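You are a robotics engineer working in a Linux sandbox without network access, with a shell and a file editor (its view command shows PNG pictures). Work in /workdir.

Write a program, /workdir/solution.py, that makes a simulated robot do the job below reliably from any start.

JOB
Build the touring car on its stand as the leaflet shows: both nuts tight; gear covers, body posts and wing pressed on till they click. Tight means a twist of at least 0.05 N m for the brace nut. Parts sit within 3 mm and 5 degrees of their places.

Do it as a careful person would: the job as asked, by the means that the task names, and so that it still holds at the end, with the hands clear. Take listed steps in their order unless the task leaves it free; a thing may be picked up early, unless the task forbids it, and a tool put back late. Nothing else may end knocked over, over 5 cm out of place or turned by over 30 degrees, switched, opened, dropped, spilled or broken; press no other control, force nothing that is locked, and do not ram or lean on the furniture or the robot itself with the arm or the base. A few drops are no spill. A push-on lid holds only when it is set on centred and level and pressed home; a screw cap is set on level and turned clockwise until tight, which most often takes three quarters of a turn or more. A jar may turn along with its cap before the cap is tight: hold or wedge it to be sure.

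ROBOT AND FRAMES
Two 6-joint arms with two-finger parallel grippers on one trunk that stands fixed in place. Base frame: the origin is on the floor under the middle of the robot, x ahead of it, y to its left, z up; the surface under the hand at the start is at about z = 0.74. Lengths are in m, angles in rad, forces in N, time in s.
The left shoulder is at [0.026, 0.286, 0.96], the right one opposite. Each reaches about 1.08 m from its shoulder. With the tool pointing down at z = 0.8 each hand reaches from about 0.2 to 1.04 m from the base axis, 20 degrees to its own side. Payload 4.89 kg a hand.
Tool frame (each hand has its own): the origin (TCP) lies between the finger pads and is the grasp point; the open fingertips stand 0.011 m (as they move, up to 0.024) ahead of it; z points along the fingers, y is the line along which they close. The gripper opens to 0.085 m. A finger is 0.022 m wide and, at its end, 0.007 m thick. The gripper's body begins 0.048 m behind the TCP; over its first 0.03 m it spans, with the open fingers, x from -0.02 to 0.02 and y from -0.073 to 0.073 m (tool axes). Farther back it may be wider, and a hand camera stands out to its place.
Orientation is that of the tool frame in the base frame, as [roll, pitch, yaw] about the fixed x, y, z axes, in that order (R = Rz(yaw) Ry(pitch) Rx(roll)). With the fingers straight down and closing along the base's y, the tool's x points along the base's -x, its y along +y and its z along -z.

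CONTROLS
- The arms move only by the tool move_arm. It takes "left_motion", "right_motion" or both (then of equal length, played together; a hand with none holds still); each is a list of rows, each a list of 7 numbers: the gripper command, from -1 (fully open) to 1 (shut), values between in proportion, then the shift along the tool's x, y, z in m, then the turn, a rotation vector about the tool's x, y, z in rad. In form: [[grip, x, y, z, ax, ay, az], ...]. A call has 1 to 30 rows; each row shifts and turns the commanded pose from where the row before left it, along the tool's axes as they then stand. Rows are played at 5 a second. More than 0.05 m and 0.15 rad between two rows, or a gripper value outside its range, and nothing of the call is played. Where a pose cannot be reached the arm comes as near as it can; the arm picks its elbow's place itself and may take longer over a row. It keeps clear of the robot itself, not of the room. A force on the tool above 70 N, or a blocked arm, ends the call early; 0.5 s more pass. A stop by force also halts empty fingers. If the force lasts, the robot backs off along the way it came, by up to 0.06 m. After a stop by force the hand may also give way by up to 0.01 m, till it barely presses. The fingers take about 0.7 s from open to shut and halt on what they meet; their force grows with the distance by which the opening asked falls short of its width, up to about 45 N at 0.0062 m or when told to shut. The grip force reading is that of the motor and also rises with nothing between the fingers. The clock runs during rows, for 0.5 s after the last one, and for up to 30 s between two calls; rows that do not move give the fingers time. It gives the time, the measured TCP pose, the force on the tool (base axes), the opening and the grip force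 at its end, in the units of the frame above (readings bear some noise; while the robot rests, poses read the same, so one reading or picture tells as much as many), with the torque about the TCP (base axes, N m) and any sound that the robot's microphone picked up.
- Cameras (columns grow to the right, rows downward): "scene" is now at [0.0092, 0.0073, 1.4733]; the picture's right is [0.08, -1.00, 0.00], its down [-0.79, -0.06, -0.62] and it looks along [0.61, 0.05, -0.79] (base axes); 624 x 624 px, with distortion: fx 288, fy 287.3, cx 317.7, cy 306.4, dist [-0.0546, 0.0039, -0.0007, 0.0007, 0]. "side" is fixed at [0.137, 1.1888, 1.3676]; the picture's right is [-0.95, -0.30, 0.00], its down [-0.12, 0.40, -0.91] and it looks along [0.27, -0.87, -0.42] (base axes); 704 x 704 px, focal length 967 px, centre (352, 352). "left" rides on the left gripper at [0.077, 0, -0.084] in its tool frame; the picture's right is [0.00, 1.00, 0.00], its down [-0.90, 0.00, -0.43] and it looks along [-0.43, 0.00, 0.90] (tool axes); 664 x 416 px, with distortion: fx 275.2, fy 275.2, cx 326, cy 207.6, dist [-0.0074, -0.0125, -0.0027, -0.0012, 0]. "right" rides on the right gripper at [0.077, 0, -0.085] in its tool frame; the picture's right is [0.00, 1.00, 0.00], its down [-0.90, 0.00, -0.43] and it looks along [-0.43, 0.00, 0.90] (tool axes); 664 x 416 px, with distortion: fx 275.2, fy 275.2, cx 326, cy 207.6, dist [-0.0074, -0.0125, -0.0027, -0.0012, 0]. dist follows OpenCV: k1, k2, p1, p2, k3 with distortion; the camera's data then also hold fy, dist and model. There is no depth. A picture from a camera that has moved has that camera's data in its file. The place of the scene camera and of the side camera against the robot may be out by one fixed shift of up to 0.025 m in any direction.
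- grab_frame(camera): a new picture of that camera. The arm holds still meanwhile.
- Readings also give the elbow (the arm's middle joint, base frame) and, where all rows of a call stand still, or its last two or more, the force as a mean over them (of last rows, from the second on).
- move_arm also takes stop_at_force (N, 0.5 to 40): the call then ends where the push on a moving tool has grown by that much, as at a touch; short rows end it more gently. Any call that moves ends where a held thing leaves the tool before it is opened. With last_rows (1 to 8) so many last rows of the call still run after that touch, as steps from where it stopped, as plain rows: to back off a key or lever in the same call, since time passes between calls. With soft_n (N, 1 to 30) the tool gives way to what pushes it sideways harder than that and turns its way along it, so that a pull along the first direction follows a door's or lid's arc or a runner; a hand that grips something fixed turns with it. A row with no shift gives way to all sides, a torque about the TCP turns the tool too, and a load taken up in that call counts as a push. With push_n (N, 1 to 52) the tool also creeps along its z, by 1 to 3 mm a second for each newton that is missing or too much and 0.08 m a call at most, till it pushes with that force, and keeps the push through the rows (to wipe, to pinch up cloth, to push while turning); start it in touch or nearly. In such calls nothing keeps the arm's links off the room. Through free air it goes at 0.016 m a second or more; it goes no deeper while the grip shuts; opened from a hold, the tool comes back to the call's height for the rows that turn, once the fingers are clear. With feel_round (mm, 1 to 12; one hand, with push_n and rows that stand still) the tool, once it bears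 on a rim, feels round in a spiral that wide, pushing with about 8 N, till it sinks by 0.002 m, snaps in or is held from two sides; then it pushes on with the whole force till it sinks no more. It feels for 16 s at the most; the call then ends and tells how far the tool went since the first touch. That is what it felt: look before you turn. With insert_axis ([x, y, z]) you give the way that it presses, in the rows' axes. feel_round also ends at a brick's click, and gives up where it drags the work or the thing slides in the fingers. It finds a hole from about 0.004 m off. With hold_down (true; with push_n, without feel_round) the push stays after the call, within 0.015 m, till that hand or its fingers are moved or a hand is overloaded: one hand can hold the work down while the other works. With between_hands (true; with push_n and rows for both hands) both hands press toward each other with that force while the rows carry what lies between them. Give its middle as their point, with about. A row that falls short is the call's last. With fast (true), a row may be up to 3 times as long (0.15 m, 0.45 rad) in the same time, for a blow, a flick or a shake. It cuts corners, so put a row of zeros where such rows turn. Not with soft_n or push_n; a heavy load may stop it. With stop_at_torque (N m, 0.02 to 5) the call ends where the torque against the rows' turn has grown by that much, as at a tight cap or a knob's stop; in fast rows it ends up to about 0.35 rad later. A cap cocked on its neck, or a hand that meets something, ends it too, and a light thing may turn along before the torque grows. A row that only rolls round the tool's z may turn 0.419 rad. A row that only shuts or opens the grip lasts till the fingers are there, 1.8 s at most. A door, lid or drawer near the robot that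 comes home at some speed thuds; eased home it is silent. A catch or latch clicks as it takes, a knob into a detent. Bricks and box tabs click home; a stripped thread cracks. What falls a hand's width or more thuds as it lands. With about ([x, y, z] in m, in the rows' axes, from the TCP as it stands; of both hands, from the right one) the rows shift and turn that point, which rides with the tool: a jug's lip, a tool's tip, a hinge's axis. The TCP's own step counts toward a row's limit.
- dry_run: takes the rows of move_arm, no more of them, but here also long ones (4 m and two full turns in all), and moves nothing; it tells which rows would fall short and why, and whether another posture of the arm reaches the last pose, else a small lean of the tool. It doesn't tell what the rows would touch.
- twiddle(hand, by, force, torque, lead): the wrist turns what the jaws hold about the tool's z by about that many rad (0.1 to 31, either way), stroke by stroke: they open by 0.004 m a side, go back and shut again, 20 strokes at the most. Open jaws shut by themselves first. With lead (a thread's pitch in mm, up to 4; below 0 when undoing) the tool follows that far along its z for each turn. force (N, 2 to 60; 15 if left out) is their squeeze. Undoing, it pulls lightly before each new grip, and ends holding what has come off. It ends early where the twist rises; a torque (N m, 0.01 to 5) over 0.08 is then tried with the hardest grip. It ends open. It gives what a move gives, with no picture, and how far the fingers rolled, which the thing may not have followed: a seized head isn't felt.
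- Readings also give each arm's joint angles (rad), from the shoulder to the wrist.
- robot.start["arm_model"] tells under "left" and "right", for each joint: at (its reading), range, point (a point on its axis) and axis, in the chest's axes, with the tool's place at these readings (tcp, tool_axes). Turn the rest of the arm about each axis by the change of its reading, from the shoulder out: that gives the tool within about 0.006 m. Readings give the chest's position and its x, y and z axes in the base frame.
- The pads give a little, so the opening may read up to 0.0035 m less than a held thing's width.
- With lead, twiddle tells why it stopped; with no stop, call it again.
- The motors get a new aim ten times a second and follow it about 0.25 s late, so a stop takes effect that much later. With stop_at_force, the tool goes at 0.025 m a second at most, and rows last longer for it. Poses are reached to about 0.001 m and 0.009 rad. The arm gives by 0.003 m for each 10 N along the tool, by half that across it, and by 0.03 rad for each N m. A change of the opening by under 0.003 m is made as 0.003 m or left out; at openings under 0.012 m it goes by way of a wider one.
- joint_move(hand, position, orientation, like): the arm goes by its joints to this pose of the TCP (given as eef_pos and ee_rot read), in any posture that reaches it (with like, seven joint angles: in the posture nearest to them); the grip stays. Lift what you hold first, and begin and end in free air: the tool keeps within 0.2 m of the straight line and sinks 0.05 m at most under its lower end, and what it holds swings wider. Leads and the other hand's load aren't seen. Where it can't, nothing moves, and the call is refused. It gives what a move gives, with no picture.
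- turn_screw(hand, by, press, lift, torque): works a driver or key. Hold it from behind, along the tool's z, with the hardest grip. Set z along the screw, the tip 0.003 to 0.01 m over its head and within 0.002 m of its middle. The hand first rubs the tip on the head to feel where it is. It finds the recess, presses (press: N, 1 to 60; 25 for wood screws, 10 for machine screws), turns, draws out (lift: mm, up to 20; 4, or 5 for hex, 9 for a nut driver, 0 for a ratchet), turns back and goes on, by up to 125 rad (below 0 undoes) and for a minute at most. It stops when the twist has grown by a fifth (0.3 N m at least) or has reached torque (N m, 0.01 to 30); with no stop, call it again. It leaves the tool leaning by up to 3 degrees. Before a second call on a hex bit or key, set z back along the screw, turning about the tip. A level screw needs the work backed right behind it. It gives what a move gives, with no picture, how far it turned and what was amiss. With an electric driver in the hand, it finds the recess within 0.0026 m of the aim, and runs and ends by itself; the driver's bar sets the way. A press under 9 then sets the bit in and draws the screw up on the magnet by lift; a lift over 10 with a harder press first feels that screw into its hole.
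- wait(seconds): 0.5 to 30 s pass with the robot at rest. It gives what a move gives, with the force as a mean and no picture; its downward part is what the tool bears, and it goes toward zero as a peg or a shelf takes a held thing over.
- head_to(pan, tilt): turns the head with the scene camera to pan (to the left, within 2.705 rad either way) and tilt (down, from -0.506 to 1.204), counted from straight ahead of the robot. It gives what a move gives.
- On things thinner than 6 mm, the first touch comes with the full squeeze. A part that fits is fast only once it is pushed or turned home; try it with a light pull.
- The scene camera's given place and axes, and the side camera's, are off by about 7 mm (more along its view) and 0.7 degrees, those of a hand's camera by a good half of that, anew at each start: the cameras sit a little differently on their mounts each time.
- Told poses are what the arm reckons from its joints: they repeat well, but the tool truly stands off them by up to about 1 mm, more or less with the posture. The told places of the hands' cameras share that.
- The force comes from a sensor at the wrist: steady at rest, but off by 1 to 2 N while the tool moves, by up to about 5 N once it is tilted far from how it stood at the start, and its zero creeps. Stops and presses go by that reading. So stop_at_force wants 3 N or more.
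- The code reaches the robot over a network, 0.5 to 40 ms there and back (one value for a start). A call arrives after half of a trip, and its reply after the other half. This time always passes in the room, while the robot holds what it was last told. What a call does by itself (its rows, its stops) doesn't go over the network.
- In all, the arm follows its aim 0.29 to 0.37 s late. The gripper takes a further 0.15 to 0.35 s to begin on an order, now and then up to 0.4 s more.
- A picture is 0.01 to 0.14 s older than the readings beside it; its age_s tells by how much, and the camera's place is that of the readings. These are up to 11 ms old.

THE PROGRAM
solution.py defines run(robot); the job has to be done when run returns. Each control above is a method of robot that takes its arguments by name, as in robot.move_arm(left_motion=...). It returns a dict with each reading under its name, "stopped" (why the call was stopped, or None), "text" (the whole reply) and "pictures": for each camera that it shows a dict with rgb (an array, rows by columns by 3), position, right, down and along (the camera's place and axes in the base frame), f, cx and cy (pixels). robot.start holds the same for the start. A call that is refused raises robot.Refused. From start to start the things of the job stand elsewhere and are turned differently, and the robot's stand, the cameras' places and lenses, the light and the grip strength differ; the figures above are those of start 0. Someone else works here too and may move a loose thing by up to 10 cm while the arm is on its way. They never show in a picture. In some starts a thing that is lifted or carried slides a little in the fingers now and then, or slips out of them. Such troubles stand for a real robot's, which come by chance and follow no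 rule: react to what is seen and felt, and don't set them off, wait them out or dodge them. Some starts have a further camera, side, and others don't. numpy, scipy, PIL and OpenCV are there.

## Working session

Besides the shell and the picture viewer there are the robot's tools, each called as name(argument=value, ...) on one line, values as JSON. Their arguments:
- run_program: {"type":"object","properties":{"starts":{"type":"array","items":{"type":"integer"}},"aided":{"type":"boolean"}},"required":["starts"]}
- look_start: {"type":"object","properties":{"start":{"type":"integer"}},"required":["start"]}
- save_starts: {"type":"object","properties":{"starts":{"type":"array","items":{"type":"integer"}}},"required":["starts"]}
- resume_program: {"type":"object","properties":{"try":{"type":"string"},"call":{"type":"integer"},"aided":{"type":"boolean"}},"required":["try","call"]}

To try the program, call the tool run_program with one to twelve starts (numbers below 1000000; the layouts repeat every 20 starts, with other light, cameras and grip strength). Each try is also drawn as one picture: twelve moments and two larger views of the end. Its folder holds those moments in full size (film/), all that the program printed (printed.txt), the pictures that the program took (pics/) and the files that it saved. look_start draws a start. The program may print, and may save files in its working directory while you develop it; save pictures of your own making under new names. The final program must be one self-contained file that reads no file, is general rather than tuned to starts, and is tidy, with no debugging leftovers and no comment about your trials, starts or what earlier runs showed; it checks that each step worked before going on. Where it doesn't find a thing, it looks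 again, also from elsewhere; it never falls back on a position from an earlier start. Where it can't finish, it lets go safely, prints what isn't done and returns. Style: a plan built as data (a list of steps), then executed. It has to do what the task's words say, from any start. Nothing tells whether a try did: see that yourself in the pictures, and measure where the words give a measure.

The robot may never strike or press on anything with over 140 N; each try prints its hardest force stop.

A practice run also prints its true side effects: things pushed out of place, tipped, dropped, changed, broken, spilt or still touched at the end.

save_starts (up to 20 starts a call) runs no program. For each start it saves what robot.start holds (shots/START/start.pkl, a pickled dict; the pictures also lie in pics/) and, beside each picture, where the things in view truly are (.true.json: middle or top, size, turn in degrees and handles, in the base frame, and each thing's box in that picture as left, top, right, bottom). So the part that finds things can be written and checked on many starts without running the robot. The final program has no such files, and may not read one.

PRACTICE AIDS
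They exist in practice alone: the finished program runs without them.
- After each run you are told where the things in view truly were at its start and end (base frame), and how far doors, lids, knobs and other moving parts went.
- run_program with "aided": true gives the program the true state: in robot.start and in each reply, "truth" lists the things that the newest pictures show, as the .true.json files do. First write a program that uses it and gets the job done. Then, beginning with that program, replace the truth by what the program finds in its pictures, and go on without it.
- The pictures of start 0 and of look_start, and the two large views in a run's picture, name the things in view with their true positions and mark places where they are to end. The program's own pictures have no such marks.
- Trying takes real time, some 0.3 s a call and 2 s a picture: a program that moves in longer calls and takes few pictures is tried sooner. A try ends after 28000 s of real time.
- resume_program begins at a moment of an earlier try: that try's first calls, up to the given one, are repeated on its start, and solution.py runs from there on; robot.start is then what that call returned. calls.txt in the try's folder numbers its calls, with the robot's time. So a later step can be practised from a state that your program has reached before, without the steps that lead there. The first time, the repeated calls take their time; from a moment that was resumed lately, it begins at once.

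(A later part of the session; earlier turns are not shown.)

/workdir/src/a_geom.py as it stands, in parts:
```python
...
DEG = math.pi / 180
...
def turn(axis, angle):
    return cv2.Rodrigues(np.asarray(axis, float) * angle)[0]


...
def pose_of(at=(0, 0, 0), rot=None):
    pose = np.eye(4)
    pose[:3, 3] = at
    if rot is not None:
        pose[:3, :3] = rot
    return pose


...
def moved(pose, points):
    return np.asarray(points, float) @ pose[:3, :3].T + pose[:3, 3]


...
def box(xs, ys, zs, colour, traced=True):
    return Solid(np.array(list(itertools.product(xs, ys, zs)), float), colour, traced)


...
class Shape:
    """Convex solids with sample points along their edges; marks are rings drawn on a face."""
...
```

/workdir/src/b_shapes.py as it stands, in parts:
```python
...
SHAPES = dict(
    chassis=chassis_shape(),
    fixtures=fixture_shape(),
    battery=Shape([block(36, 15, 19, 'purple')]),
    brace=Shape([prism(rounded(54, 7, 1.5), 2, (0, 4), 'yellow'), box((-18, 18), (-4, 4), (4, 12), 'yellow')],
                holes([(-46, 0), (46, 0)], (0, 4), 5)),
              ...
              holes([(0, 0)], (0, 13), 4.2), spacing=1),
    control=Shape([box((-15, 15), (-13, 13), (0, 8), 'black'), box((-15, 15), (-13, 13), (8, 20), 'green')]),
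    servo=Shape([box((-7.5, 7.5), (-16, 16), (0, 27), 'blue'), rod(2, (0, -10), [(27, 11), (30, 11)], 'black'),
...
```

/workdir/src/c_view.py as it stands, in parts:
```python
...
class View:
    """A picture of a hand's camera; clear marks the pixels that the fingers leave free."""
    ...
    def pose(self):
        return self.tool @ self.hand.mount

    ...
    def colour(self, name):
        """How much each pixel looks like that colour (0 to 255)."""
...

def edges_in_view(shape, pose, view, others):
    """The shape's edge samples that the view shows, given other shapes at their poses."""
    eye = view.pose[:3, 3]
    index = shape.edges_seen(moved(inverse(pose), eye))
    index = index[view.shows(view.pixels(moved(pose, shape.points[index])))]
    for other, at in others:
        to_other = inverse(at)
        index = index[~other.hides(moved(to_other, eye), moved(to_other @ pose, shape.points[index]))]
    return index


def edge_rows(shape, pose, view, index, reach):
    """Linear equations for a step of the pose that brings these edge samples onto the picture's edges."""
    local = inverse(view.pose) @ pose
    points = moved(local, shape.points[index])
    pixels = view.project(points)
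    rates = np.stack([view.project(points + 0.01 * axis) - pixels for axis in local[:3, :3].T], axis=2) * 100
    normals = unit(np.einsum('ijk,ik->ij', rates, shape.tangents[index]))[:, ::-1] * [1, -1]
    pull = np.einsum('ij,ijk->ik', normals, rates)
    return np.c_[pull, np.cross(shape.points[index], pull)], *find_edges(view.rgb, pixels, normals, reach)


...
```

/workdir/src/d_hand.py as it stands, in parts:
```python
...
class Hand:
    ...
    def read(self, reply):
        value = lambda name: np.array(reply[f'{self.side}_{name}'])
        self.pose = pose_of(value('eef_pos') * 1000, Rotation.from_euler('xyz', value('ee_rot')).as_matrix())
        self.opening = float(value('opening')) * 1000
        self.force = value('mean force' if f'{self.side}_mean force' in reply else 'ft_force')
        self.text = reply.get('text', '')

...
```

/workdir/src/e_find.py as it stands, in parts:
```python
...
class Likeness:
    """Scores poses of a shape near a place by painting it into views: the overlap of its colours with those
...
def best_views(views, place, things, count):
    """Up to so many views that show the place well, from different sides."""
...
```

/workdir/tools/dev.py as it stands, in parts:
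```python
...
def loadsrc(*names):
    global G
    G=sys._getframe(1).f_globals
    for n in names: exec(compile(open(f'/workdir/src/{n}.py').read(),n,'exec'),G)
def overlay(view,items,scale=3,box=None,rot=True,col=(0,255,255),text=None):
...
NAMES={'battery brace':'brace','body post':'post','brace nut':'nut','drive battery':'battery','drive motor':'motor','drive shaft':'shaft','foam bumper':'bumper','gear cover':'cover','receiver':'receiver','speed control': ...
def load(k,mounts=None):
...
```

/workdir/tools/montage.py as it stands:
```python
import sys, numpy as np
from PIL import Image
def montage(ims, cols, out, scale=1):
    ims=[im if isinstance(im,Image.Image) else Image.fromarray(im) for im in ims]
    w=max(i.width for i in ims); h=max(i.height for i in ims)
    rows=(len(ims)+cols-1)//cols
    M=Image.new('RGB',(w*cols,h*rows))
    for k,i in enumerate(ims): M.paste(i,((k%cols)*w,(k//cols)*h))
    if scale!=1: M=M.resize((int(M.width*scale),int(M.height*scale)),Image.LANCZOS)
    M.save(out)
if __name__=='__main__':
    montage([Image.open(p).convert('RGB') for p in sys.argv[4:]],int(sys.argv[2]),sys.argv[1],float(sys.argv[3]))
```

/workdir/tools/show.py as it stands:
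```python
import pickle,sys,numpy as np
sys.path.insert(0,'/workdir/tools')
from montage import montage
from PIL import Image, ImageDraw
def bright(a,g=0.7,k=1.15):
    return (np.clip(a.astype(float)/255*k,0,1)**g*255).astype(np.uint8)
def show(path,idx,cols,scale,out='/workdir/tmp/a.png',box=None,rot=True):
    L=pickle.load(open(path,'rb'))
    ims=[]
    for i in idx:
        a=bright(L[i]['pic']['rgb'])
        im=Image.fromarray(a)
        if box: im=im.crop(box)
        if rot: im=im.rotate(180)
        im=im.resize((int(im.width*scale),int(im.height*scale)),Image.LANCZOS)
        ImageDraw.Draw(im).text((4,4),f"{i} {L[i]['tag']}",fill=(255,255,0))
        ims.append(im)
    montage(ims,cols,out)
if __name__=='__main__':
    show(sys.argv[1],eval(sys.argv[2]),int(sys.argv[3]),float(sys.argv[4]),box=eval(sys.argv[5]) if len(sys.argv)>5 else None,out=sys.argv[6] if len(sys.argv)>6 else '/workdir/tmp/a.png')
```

```bash
cd /workdir; cat > tmp/t7.py <<'E'
import sys; sys.path.insert(0,'/workdir/tools')
from dev import *
loadsrc('a_geom','b_shapes','c_kinds','d_hand','c_view','e_find')
M=pickle.load(open('data/mounts.pkl','rb')); ims=[]
for k,name,j in ((8,'nut',0),(12,'nut',1),(10,'control',0),(6,'brace',0),(16,'cover',1)):
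    D,hands,V=load(k,M); V=[v for v in V if v.tag=='survey']; F=pickle.load(open(f'data/found{k}.pkl','rb')); kind=KINDS[name]
    p=[f[1] for f in F if f[0]==name][j]; c=moved(p,kind.shape.middle)
    t=min([t for t in D['things'] if NAMES[t['name']]==name],key=lambda t:np.linalg.norm(np.array(t['centre'])*1e3-c))
    R=turn(Z,t['yaw']*DEG); q=pose_of(np.array(t['centre'])*1e3-R@kind.shape.middle,R)
    vs=best_views(V,c,[],3); lk=Likeness(kind.shape,vs,[],c)
    q,w=fit(kind.shape,q,vs,(3,3,3,1e-4,1e-4,.1) if name!='cover' else (3,3,3,.2,.2,.1)); _,w0=fit(kind.shape,p,vs,(.1,.1,.1,1e-4,1e-4,1e-4))
    print(k,name,'found %.2f %.2f (%d)'%(lk(p),w0.mean(),len(w0)),'true %.2f %.2f (%d)'%(lk(q),w.mean(),len(w)))
    b=kind.shape.radius*1.3+4
    for P in (p,q):
        for v in vs: ims.append(overlay(v,[(kind.shape,P)],105/b,box=float(b)))
montage(ims,6,'tmp/a.png')
E
OMP_NUM_THREADS=1 python3 tmp/t7.py
```

```text
8 nut found 0.84 0.38 (248) true 0.84 0.60 (214)
12 nut found 0.62 0.29 (388) true 0.66 0.54 (348)
10 control found 0.66 0.48 (475) true 0.63 0.46 (548)
6 brace found 0.86 0.49 (807) true 0.86 0.48 (1102)
16 cover found 0.49 0.26 (567) true 0.49 0.47 (595)
```

View /workdir/tmp/a.png

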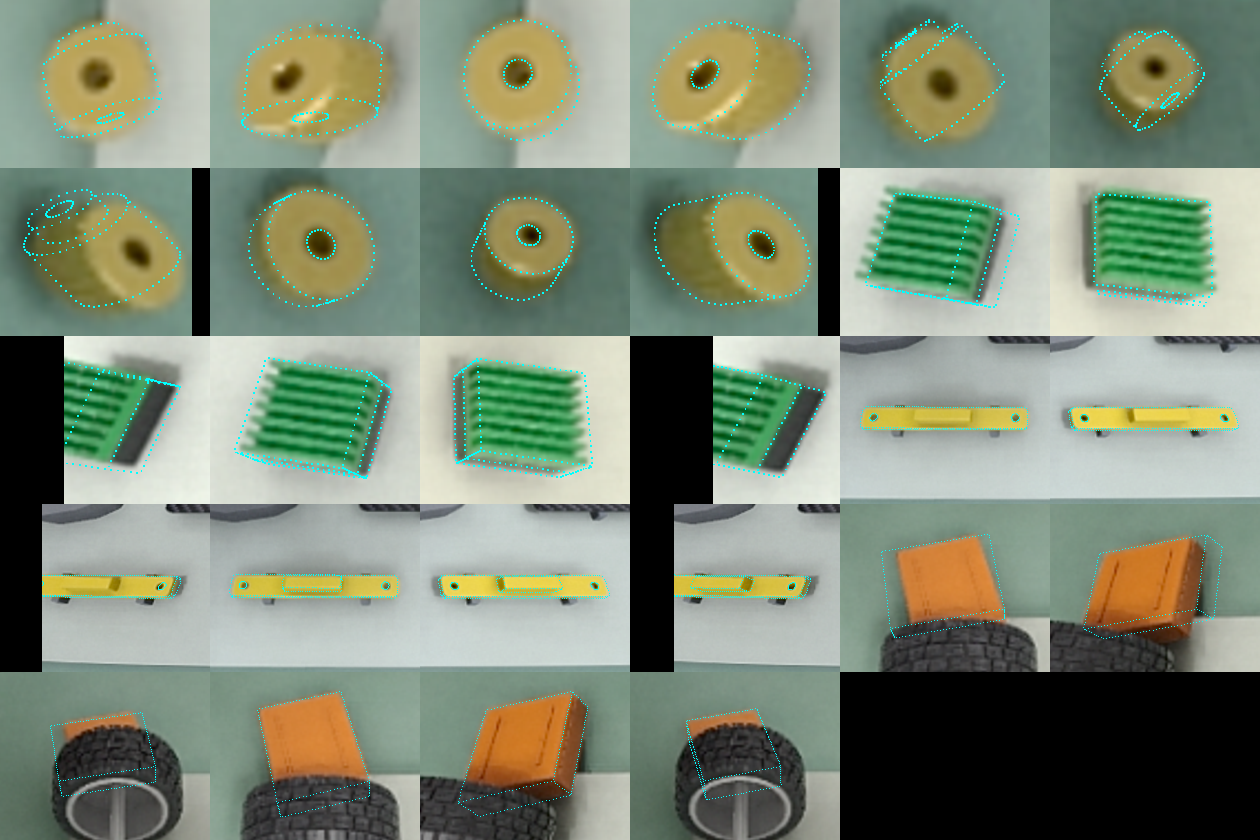

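```bash
cd /workdir; python3 - <<'E'
s=open('src/b_shapes.py').read()
s=s.replace("""    control=Shape([box((-15, 15), (-13, 13), (0, 8), 'black'), box((-15, 15), (-13, 13), (8, 20), 'green')]),""","""    control=Shape([box((-15, 15), (-13, 13), (0, 8), 'black'), box((-15, 15), (-13, 13), (8, 13), 'green')]
                  + [box((-15, 15), (y - 0.9, y + 0.9), (13, 20), 'green') for y in np.linspace(-12, 12, 7)]),""")
open('src/b_shapes.py','w').write(s)
E
cat > tmp/t8.py <<'E'
import sys; sys.path.insert(0,'/workdir/tools')
from dev import *
loadsrc('a_geom','b_shapes','c_kinds','d_hand','c_view','e_find')
M=pickle.load(open('data/mounts.pkl','rb')); ims=[]
D,hands,V=load(16,M); del V
L=pickle.load(open('runs/004_start16/log.pkl','rb'))+pickle.load(open('runs/005_start16/log.pkl','rb'))
V=[View(r['pic'],hands[r['cam']]) for r in L]; del L
for name in ('control','wing'):
    kind=KINDS[name]
    if name=='control':
        t=[t for t in D['things'] if NAMES[t['name']]==name][0]; R=turn(Z,t['yaw']*DEG); q=pose_of(np.array(t['centre'])*1e3-R@kind.shape.middle,R)
    else: q=pose_of((549,-340.4,748))
    c=moved(q,kind.shape.middle); vs=best_views(V,c,[],8)
    q,w=fit(kind.shape,q,vs,(3,3,.1,1e-4,1e-4,.1)); print(q[:3,3],w.mean())
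    for v in vs[:8 if name=='wing' else 4]:
        b=(kind.shape.radius*(1.15 if name=='control' else .9))*275/np.linalg.norm(v.pose[:3,3]-c); ims.append(overlay(v,[(kind.shape,q)],165/b,box=float(b)))
L=[r for r in pickle.load(open('runs/010_start16/log.pkl','rb')) if r['tag']=='wing under']
for r in L[:4]: ims.append(Image.fromarray(bright(r['pic']['rgb'])).crop((216,100,436,276)).resize((330,264),Image.BICUBIC).rotate(180))
montage(ims,4,'tmp/a.png')
E
OMP_NUM_THREADS=1 python3 tmp/t8.py
```

```text
[731.33  84.27 748.12] 0.44029334359978994
[ 548.97 -340.49  748.  ] 0.350635035211895
```

View /workdir/tmp/a.png

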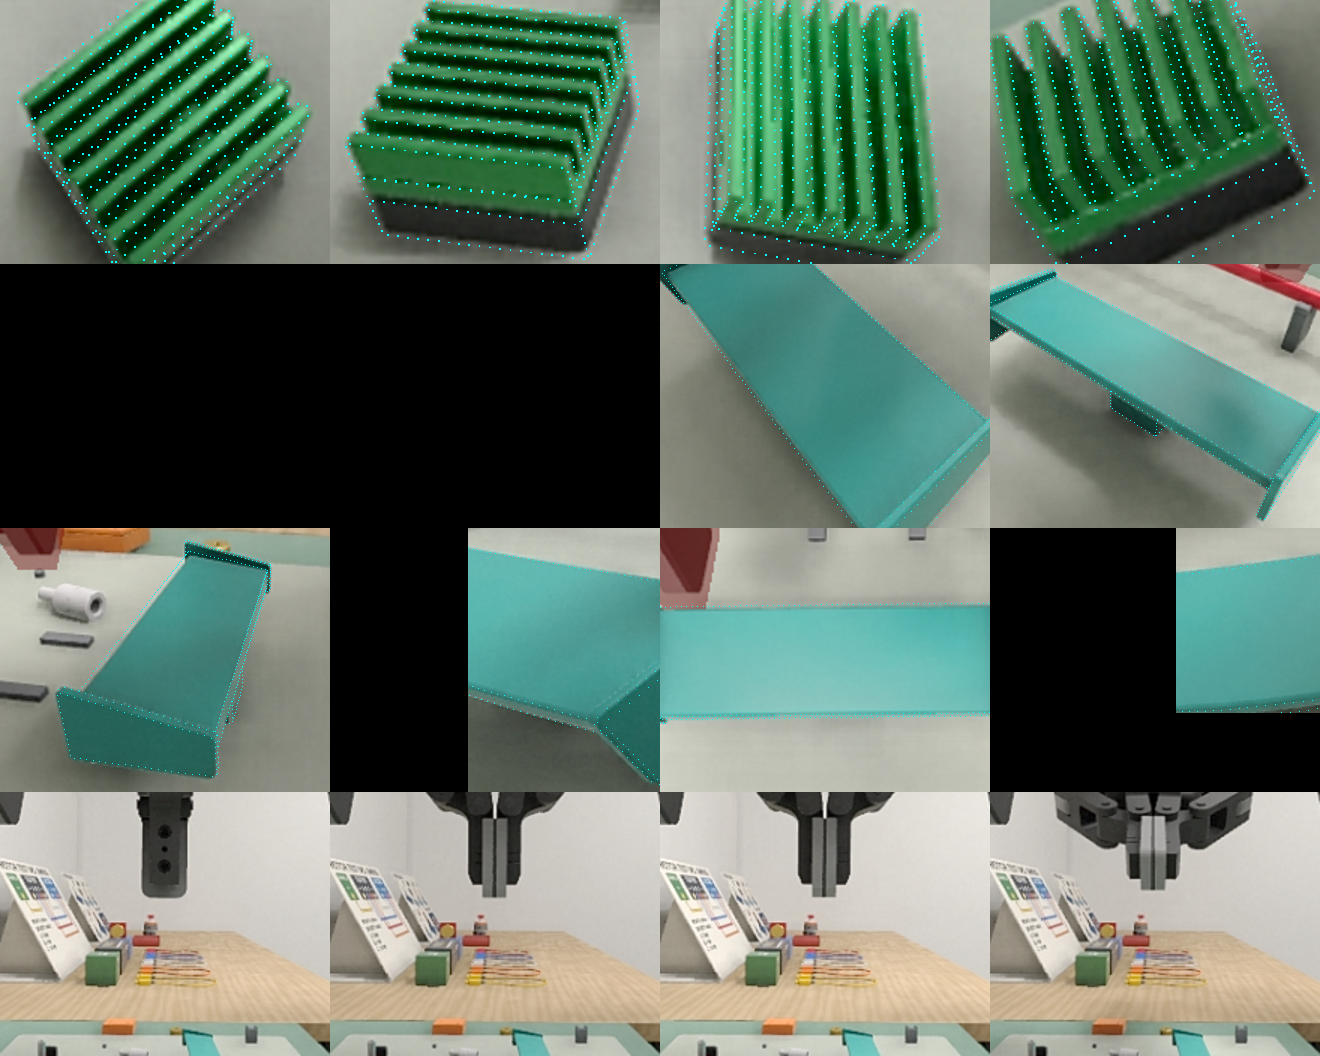

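```bash
cd /workdir; cat >> tools/dev.py <<'E'
def plane_offsets(shape,obs,reach=1.5,least=60,thr=0.0):
    g=G; n=len(shape.planes); ys=[];ws=[]
    import scipy.sparse as sp
    I=[];J=[];V=[];k=0
    for pose,v,others in obs:
        idx=g['edges_in_view'](shape,pose,v,others)
        if not len(idx): continue
        A,w,s=g['edge_rows'](shape,pose,v,idx,reach)
        ok=shape.owner[idx]>=0; A,w,s,idx=A[ok],w[ok],s[ok],idx[ok]
        M=np.stack([shape.normals_a[idx],shape.normals_b[idx],shape.tangents[idx]],1)
        c=np.einsum('ni,nij->nj',A[:,:3],np.linalg.inv(M))[:,:2]
        for q in range(2): I.append(k+np.arange(len(idx))); J.append(shape.plane_ids[idx,q]); V.append(c[:,q])
        k+=len(idx); ys.append(w); ws.append(s*s/(s*s+100))
    A=sp.csr_matrix((np.concatenate(V),(np.concatenate(I),np.concatenate(J))),shape=(k,n)); y=np.concatenate(ys); w0=np.concatenate(ws)
    fp=list(shape.first_plane)+[n]; B=[];lab=[]
    for si in range(len(shape.solids)):
        N=shape.planes[fp[si]:fp[si+1],:3]
        if len(N)>16:
            ax=[a for a in range(3) if len(np.unique(shape.solids[si].corners[:,a].round(3)))<7][0]
            side=np.abs(N[:,ax])<0.99
            cols=[(f'c{"xyz"[a]}',N[:,a]*side) for a in range(3) if a!=ax]+[('dia',side*0.5),('lo',-1.0*(N[:,ax]<-.99)),('hi',1.0*(N[:,ax]>.99))]
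        else:
            cols=[]
            for q,nn in enumerate(N):
                a=np.abs(nn).argmax(); e=np.zeros(len(N))
                if abs(nn[a])>.999: e[q]=np.sign(nn[a]); cols.append((f'{"xyz"[a]}={-shape.planes[fp[si]+q,3]*np.sign(nn[a]):.1f}',e))
                else: e[q]=1; cols.append((f'n{nn.round(1).tolist()}'.replace(' ',''),e))
            cols.sort(key=lambda c:c[0])
        for l,e in cols:
            b=np.zeros(n); b[fp[si]:fp[si+1]]=e; B.append(b); lab.append((si,l))
    A=A@sp.csr_matrix(np.array(B).T); x=np.zeros(A.shape[1])
    for it in range(6):
        w=w0/(1+((y-A@x)/0.7)**2)**2; H=(A.T@sp.diags(w)@A).toarray(); x=np.linalg.solve(H+20*np.eye(len(x)),A.T@(w*y))
    for si,s in enumerate(shape.solids):
        t=' '.join(f'{l}:{x[q]:+.1f}' for q,(sj,l) in enumerate(lab) if sj==si and H[q,q]>least and abs(x[q])>=thr)
        if t: print(si,s.colour[:3],s.corners.mean(0).round().astype(int).tolist(),t)
E
sed -i "s/(8, 13), 'green')\]/(8, 11.5), 'green')]/; s/(13, 20), 'green') for y in np.linspace(-12, 12, 7)/(11.5, 20), 'green') for y in np.linspace(-11.3, 11.3, 7)/" src/b_shapes.py
cat > tmp/t9.py <<'E'
import sys; sys.path.insert(0,'/workdir/tools')
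from dev import *
loadsrc('a_geom','b_shapes','c_kinds','d_hand','c_view','e_find')
M=pickle.load(open('data/mounts.pkl','rb'))
D,hands,V=load(16,M); del V
L=pickle.load(open('runs/004_start16/log.pkl','rb'))+pickle.load(open('runs/005_start16/log.pkl','rb'))
V=[View(r['pic'],hands[r['cam']]) for r in L]; del L
for name in ('control','wing'):
    kind=KINDS[name]
    if name=='control':
        t=[t for t in D['things'] if NAMES[t['name']]==name][0]; R=turn(Z,t['yaw']*DEG); q=pose_of(np.array(t['centre'])*1e3-R@kind.shape.middle,R)
    else: q=pose_of((549,-340.4,748))
    c=moved(q,kind.shape.middle); vs=best_views(V,c,[],20)
    q,w=fit(kind.shape,q,vs,(3,3,.1,1e-4,1e-4,.1))
    plane_offsets(kind.shape,[(fit(kind.shape,q,[v],(.05,.05,.05,1e-4,1e-4,1e-4))[0],v,()) for v in vs],thr=.2)
ch=SHAPES['chassis']; obs=[]
car=pose_of(D['C'],turn(Z,-90*DEG))
for v in V[15:100:2]:
    p,w=fit(ch,car,[v],(1,1,1,.005,.005,.005))
    if w.mean()>.4 and len(w)>500: obs.append((p,v,()))
print(len(obs)); plane_offsets(ch,obs,reach=2,least=150,thr=.25)
E
OMP_NUM_THREADS=1 python3 tmp/t9.py
```

```text
0 bla [0, 0, 4] y=-13.0:+0.3 y=13.0:-0.3 z=-0.0:+0.4 z=8.0:+0.5
1 gre [0, 0, 10] z=8.0:+0.7
2 gre [0, -11, 16] y=-10.4:-0.5 y=-12.2:-0.3
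3 gre [0, -8, 16] y=-6.6:-0.3 y=-8.4:-0.3
7 gre [0, 8, 16] y=6.6:+0.3 y=8.4:+0.3
8 gre [0, 11, 16] x=15.0:-0.3 y=10.4:+0.4 y=12.2:+0.3
0 tea [0, 0, 10] x=-6.0:+0.6 z=-0.0:+0.2
1 tea [6, 0, 28] n[-0.2,-0.0,1.0]:-0.2 n[0.3,0.0,-1.0]:+0.2 x=21.0:-0.2
2 tea [6, 49, 26] n[-0.2,-0.0,1.0]:+0.4 z=19.0:-0.3
3 tea [6, -49, 26] n[-0.2,0.0,1.0]:+0.3 z=19.0:-0.3
40
0 whi [0, 0, 20] n[-0.9,-0.5,0.0]:-0.5 n[-0.9,0.5,-0.0]:-0.6 n[0.9,-0.5,0.0]:-0.4 n[0.9,0.5,-0.0]:-0.3 z=19.0:-0.8
1 whi [-109, 0, 20] z=19.0:-0.9 z=22.0:+0.4
2 whi [-144, 0, 20] n[0.6,-0.8,0.0]:-0.3 x=-160.0:-0.5
3 whi [129, 0, 20] z=19.0:-0.9
4 bla [85, 15, 37] y=12.6:-0.4 z=51.2:+0.3
6 bla [115, 15, 37] y=12.6:-0.4
7 bla [79, 9, 37] x=80.5:-0.4
8 bla [85, -15, 37] z=51.2:+0.3
9 bla [100, -15, 29] y=-12.6:+0.5
13 bla [121, 0, 37] x=119.5:+0.5 z=51.2:+0.4
14 red [131, 0, 42] dia:+0.5
16 bla [-85, 15, 37] y=12.6:-0.5 z=51.2:+0.4
18 bla [-115, 15, 37] y=12.6:-0.5
20 bla [-85, -15, 37] y=-12.6:+0.5
21 bla [-100, -15, 29] y=-12.6:+0.4
22 bla [-115, -15, 37] y=-12.6:+0.5
25 bla [-121, 0, 37] x=-119.5:-0.3 z=51.2:+0.4
26 red [-131, 0, 42] dia:+0.4
28 red [-32, -35, 31] hi:-0.3
30 red [60, -35, 31] hi:-0.3
33 red [16, 27, 25] x=18.8:+0.3
42 bla [152, 0, 36] x=146.5:-0.3 x=157.5:+0.3 z=51.0:+0.3
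54 bla [-65, 33, 25] n[0.7,-0.0,0.7]:-0.3 x=-63.5:-0.5 x=-65.9:-0.3
59 bla [0, 33, 25] x=-0.9:-0.3 x=1.5:-0.4
```

```bash
cd /workdir; ls; wc -l src/*.py tools/*.py; cat src/a_geom.py
```

```text
data
old
pics
runs
shots
solution.py
src
start0
tmp
tools
  200 src/a_geom.py
  128 src/b_shapes.py
   48 src/c_kinds.py
  161 src/c_view.py
  108 src/d_hand.py
  186 src/e_find.py
   33 src/x_collect.py
   50 tools/ba.py
   81 tools/dev.py
   12 tools/montage.py
   46 tools/ortho.py
   20 tools/show.py
 1073 total
import functools
import itertools
import math
from dataclasses import dataclass, field

import cv2
import numpy as np
from scipy.optimize import least_squares
from scipy.spatial import ConvexHull
from scipy.spatial.transform import Rotation

# ---------------------------------------------------------------------------
# Poses are 4 x 4 matrices; lengths are in mm, angles in rad.
# ---------------------------------------------------------------------------

X, Y, Z = np.eye(3)
DEG = math.pi / 180


def unit(v):
    return v / np.linalg.norm(v, axis=-1, keepdims=True)


def turn(axis, angle):
    return cv2.Rodrigues(np.asarray(axis, float) * angle)[0]


def rotvec(rot):
    return Rotation.from_matrix(rot[:3, :3]).as_rotvec()


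def pose_of(at=(0, 0, 0), rot=None):
    pose = np.eye(4)
    pose[:3, 3] = at
    if rot is not None:
        pose[:3, :3] = rot
    return pose


def inverse(pose):
    return pose_of(-pose[:3, :3].T @ pose[:3, 3], pose[:3, :3].T)


def moved(pose, points):
    return np.asarray(points, float) @ pose[:3, :3].T + pose[:3, 3]


def shifted(pose, by):
    return pose_of(pose[:3, 3] + by, pose[:3, :3])


def nudged(pose, step):
    """The pose after a shift step[:3] and a turn step[3:], both in its own axes."""
    return pose @ pose_of(step[:3], turn(step[3:], 1.0))


def offset(start, end):
    """The step that nudges start onto end."""
    between = inverse(start) @ end
    return np.r_[between[:3, 3], rotvec(between)]


def heading(pose):
    return math.atan2(pose[1, 0], pose[0, 0])


def angle_between(a, b):
    return math.atan2(np.linalg.norm(np.cross(a, b)), np.dot(a, b))


def swing(a, b):
    """The least rotation that takes direction a to direction b."""
    axis = np.cross(a, b)
    if np.linalg.norm(axis) < 1e-9:
        axis = np.cross(a, X if abs(a[0]) < 0.9 else Y)
    return turn(unit(axis), angle_between(a, b))


# ---------------------------------------------------------------------------
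# Shapes: unions of convex solids
# ---------------------------------------------------------------------------

@dataclass
class Solid:
    corners: np.ndarray
    colour: str
    traced: bool = True  # its edges show well in pictures


def box(xs, ys, zs, colour, traced=True):
    return Solid(np.array(list(itertools.product(xs, ys, zs)), float), colour, traced)


def prism(outline, axis, span, colour, traced=True):
    """A convex outline drawn out along axis 0, 1 or 2."""
    return Solid(np.array([np.insert(np.array(p, float), axis, s) for p in outline for s in span]), colour, traced)


def rod(axis, centre, profile, colour, traced=True):
    """A turned solid; profile lists (place along the axis, diameter)."""
    sides = 24 if max(d for _, d in profile) > 9 else 16
    angles = np.arange(sides) * 2 * math.pi / sides
    ring = np.c_[np.cos(angles), np.sin(angles)] / (1 + math.cos(math.pi / sides))
    return Solid(np.vstack([np.insert(ring * d + centre, axis, s, axis=1) for s, d in profile]), colour, traced)


def mirrored(solids, axis):
    flip = 1 - 2 * np.eye(3)[axis]
    return solids + [Solid(s.corners * flip, s.colour, s.traced) for s in solids]


def faces_and_edges(corners):
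    """The face planes of a convex solid and its edges (two ends, two faces)."""
    hull = ConvexHull(corners)
    same = np.abs(hull.equations[:, None] - hull.equations[None]).max(axis=2) < 1e-6
    first, face = np.unique(same.argmax(axis=1), return_inverse=True)
    edges = [(*corners[np.delete(hull.simplices[i], k)], face[i], face[j])
             for i, around in enumerate(hull.neighbors) for k, j in enumerate(around) if face[i] < face[j]]
    return hull.equations[first], edges


class Shape:
    """Convex solids with sample points along their edges; marks are rings drawn on a face."""

    def __init__(self, solids, marks=(), spacing=1.5):
        self.solids = solids
        self.corners = np.vstack([s.corners for s in solids])
        ends = np.cumsum([0] + [len(s.corners) for s in solids])
        self.spans = [slice(a, b) for a, b in zip(ends, ends[1:])]
        self.low, self.high = self.corners.min(axis=0), self.corners.max(axis=0)
        self.middle = (self.low + self.high) / 2
        self.radius = np.linalg.norm(self.corners - self.middle, axis=1).max()
        planes, samples, self.first_plane = [], [], []
        for k, solid in enumerate(solids):
            faces, edges = faces_and_edges(solid.corners)
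            self.first_plane.append(len(planes))
            for a, b, i, j in edges if solid.traced else ():
                length = np.linalg.norm(b - a)
                count = max(1, round(length / spacing))
                shared = [*(b - a) / length, *faces[i, :3], *faces[j, :3], k, len(planes) + i, len(planes) + j]
                samples += [[*point, *shared] for point in a + np.outer((np.arange(count) + 0.5) / count, b - a)]
            planes += list(faces)
        self.planes = np.array(planes)
        self.faces = np.split(self.planes, self.first_plane[1:])
        self.centres = np.array([s.corners.mean(axis=0) for s in solids])
        self.radii = np.array([np.linalg.norm(s.corners - c, axis=1).max() for s, c in zip(solids, self.centres)])
        samples = np.array(samples).reshape(-1, 15)
        samples = samples[~self._seams(samples)]
        for centre, normal, diameter in marks:
            frame = swing(Z, np.array(normal, float))
            rim = [np.r_[centre + frame @ [math.cos(a), math.sin(a), 0] * diameter / 2,
                         frame @ [-math.sin(a), math.cos(a), 0], normal, np.zeros(3), -1, -1, -1]
                   for a in np.arange(0, 2 * math.pi, spacing / diameter)]
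            samples = np.vstack([samples, rim])
        self.points, self.tangents, self.normals_a, self.normals_b = np.split(samples[:, :12], 4, axis=1)
        self.owner = samples[:, 12].astype(int)
        self.plane_ids = samples[:, 13:].astype(int)
        self.rounded = np.einsum('ij,ij->i', self.normals_a, self.normals_b) > math.cos(24 * DEG)

    def _seams(self, samples):
        """Which samples lie where one face runs on flush into another of the same colour."""
        points, tangents, first, second = np.split(samples[:, :12], 4, axis=1)
        colours = np.array([s.colour for s in self.solids])
        alike = colours[samples[:, 12].astype(int)][:, None] == colours[None]
        seam = self.distances(points).min(axis=1, initial=1) < -0.05
        for normal, other in ((first, second), (second, first)):
            onward = np.cross(tangents, normal)
            onward *= np.sign(np.einsum('ij,ij->i', onward, other))[:, None]
            under = (self.distances(points + 0.2 * onward - 0.03 * normal) < 0) & alike
            over = self.distances(points + 0.2 * onward + 0.03 * normal) < 0
            seam |= under.any(axis=1) & ~over.any(axis=1)
        return seam

    def distances(self, points):
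        """A lower bound of the signed distance from each point to each solid."""
        return np.maximum.reduceat(points @ self.planes[:, :3].T + self.planes[:, 3], self.first_plane, axis=1)

    def hides(self, eye, points, slack=0.4):
        """Which points lie behind a solid as seen from the eye."""
        rays, to_solids = points - eye, self.centres - eye
        lengths = np.linalg.norm(rays, axis=1)
        cones = np.sqrt(np.maximum(np.sum(to_solids ** 2, axis=1) - self.radii ** 2, 0))
        passing = to_solids @ rays.T >= np.where(cones > 0, cones, -np.inf)[:, None] * lengths
        hidden = np.zeros(len(points), bool)
        for k in np.flatnonzero(passing.any(axis=1)):
            index, planes = np.flatnonzero(passing[k] & ~hidden), self.faces[k]
            slope = planes[:, :3] @ rays[index].T + 1e-12
            crossing = -(planes[:, :3] @ eye + planes[:, 3] + 0.02)[:, None] / slope
            enter, leave = np.where(slope < 0, crossing, 0).max(axis=0), np.where(slope > 0, crossing, 9).min(axis=0)
            hidden[index] = (enter < leave) & (enter < 1 - slack / lengths[index])
        return hidden

    def edges_seen(self, eye):
        """The indices of the samples that make an edge in a picture taken from the eye."""
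        rays = unit(self.points - eye)
        a = np.einsum('ij,ij->i', rays, self.normals_a) < 0
        b = np.einsum('ij,ij->i', rays, self.normals_b) < 0
        lengthwise = np.abs(np.einsum('ij,ij->i', rays, self.tangents)) > 0.95
        index = np.flatnonzero(np.where(self.rounded, a != b, a | b) & ~lengthwise)
        return index[~self.hides(eye, self.points[index])]
```

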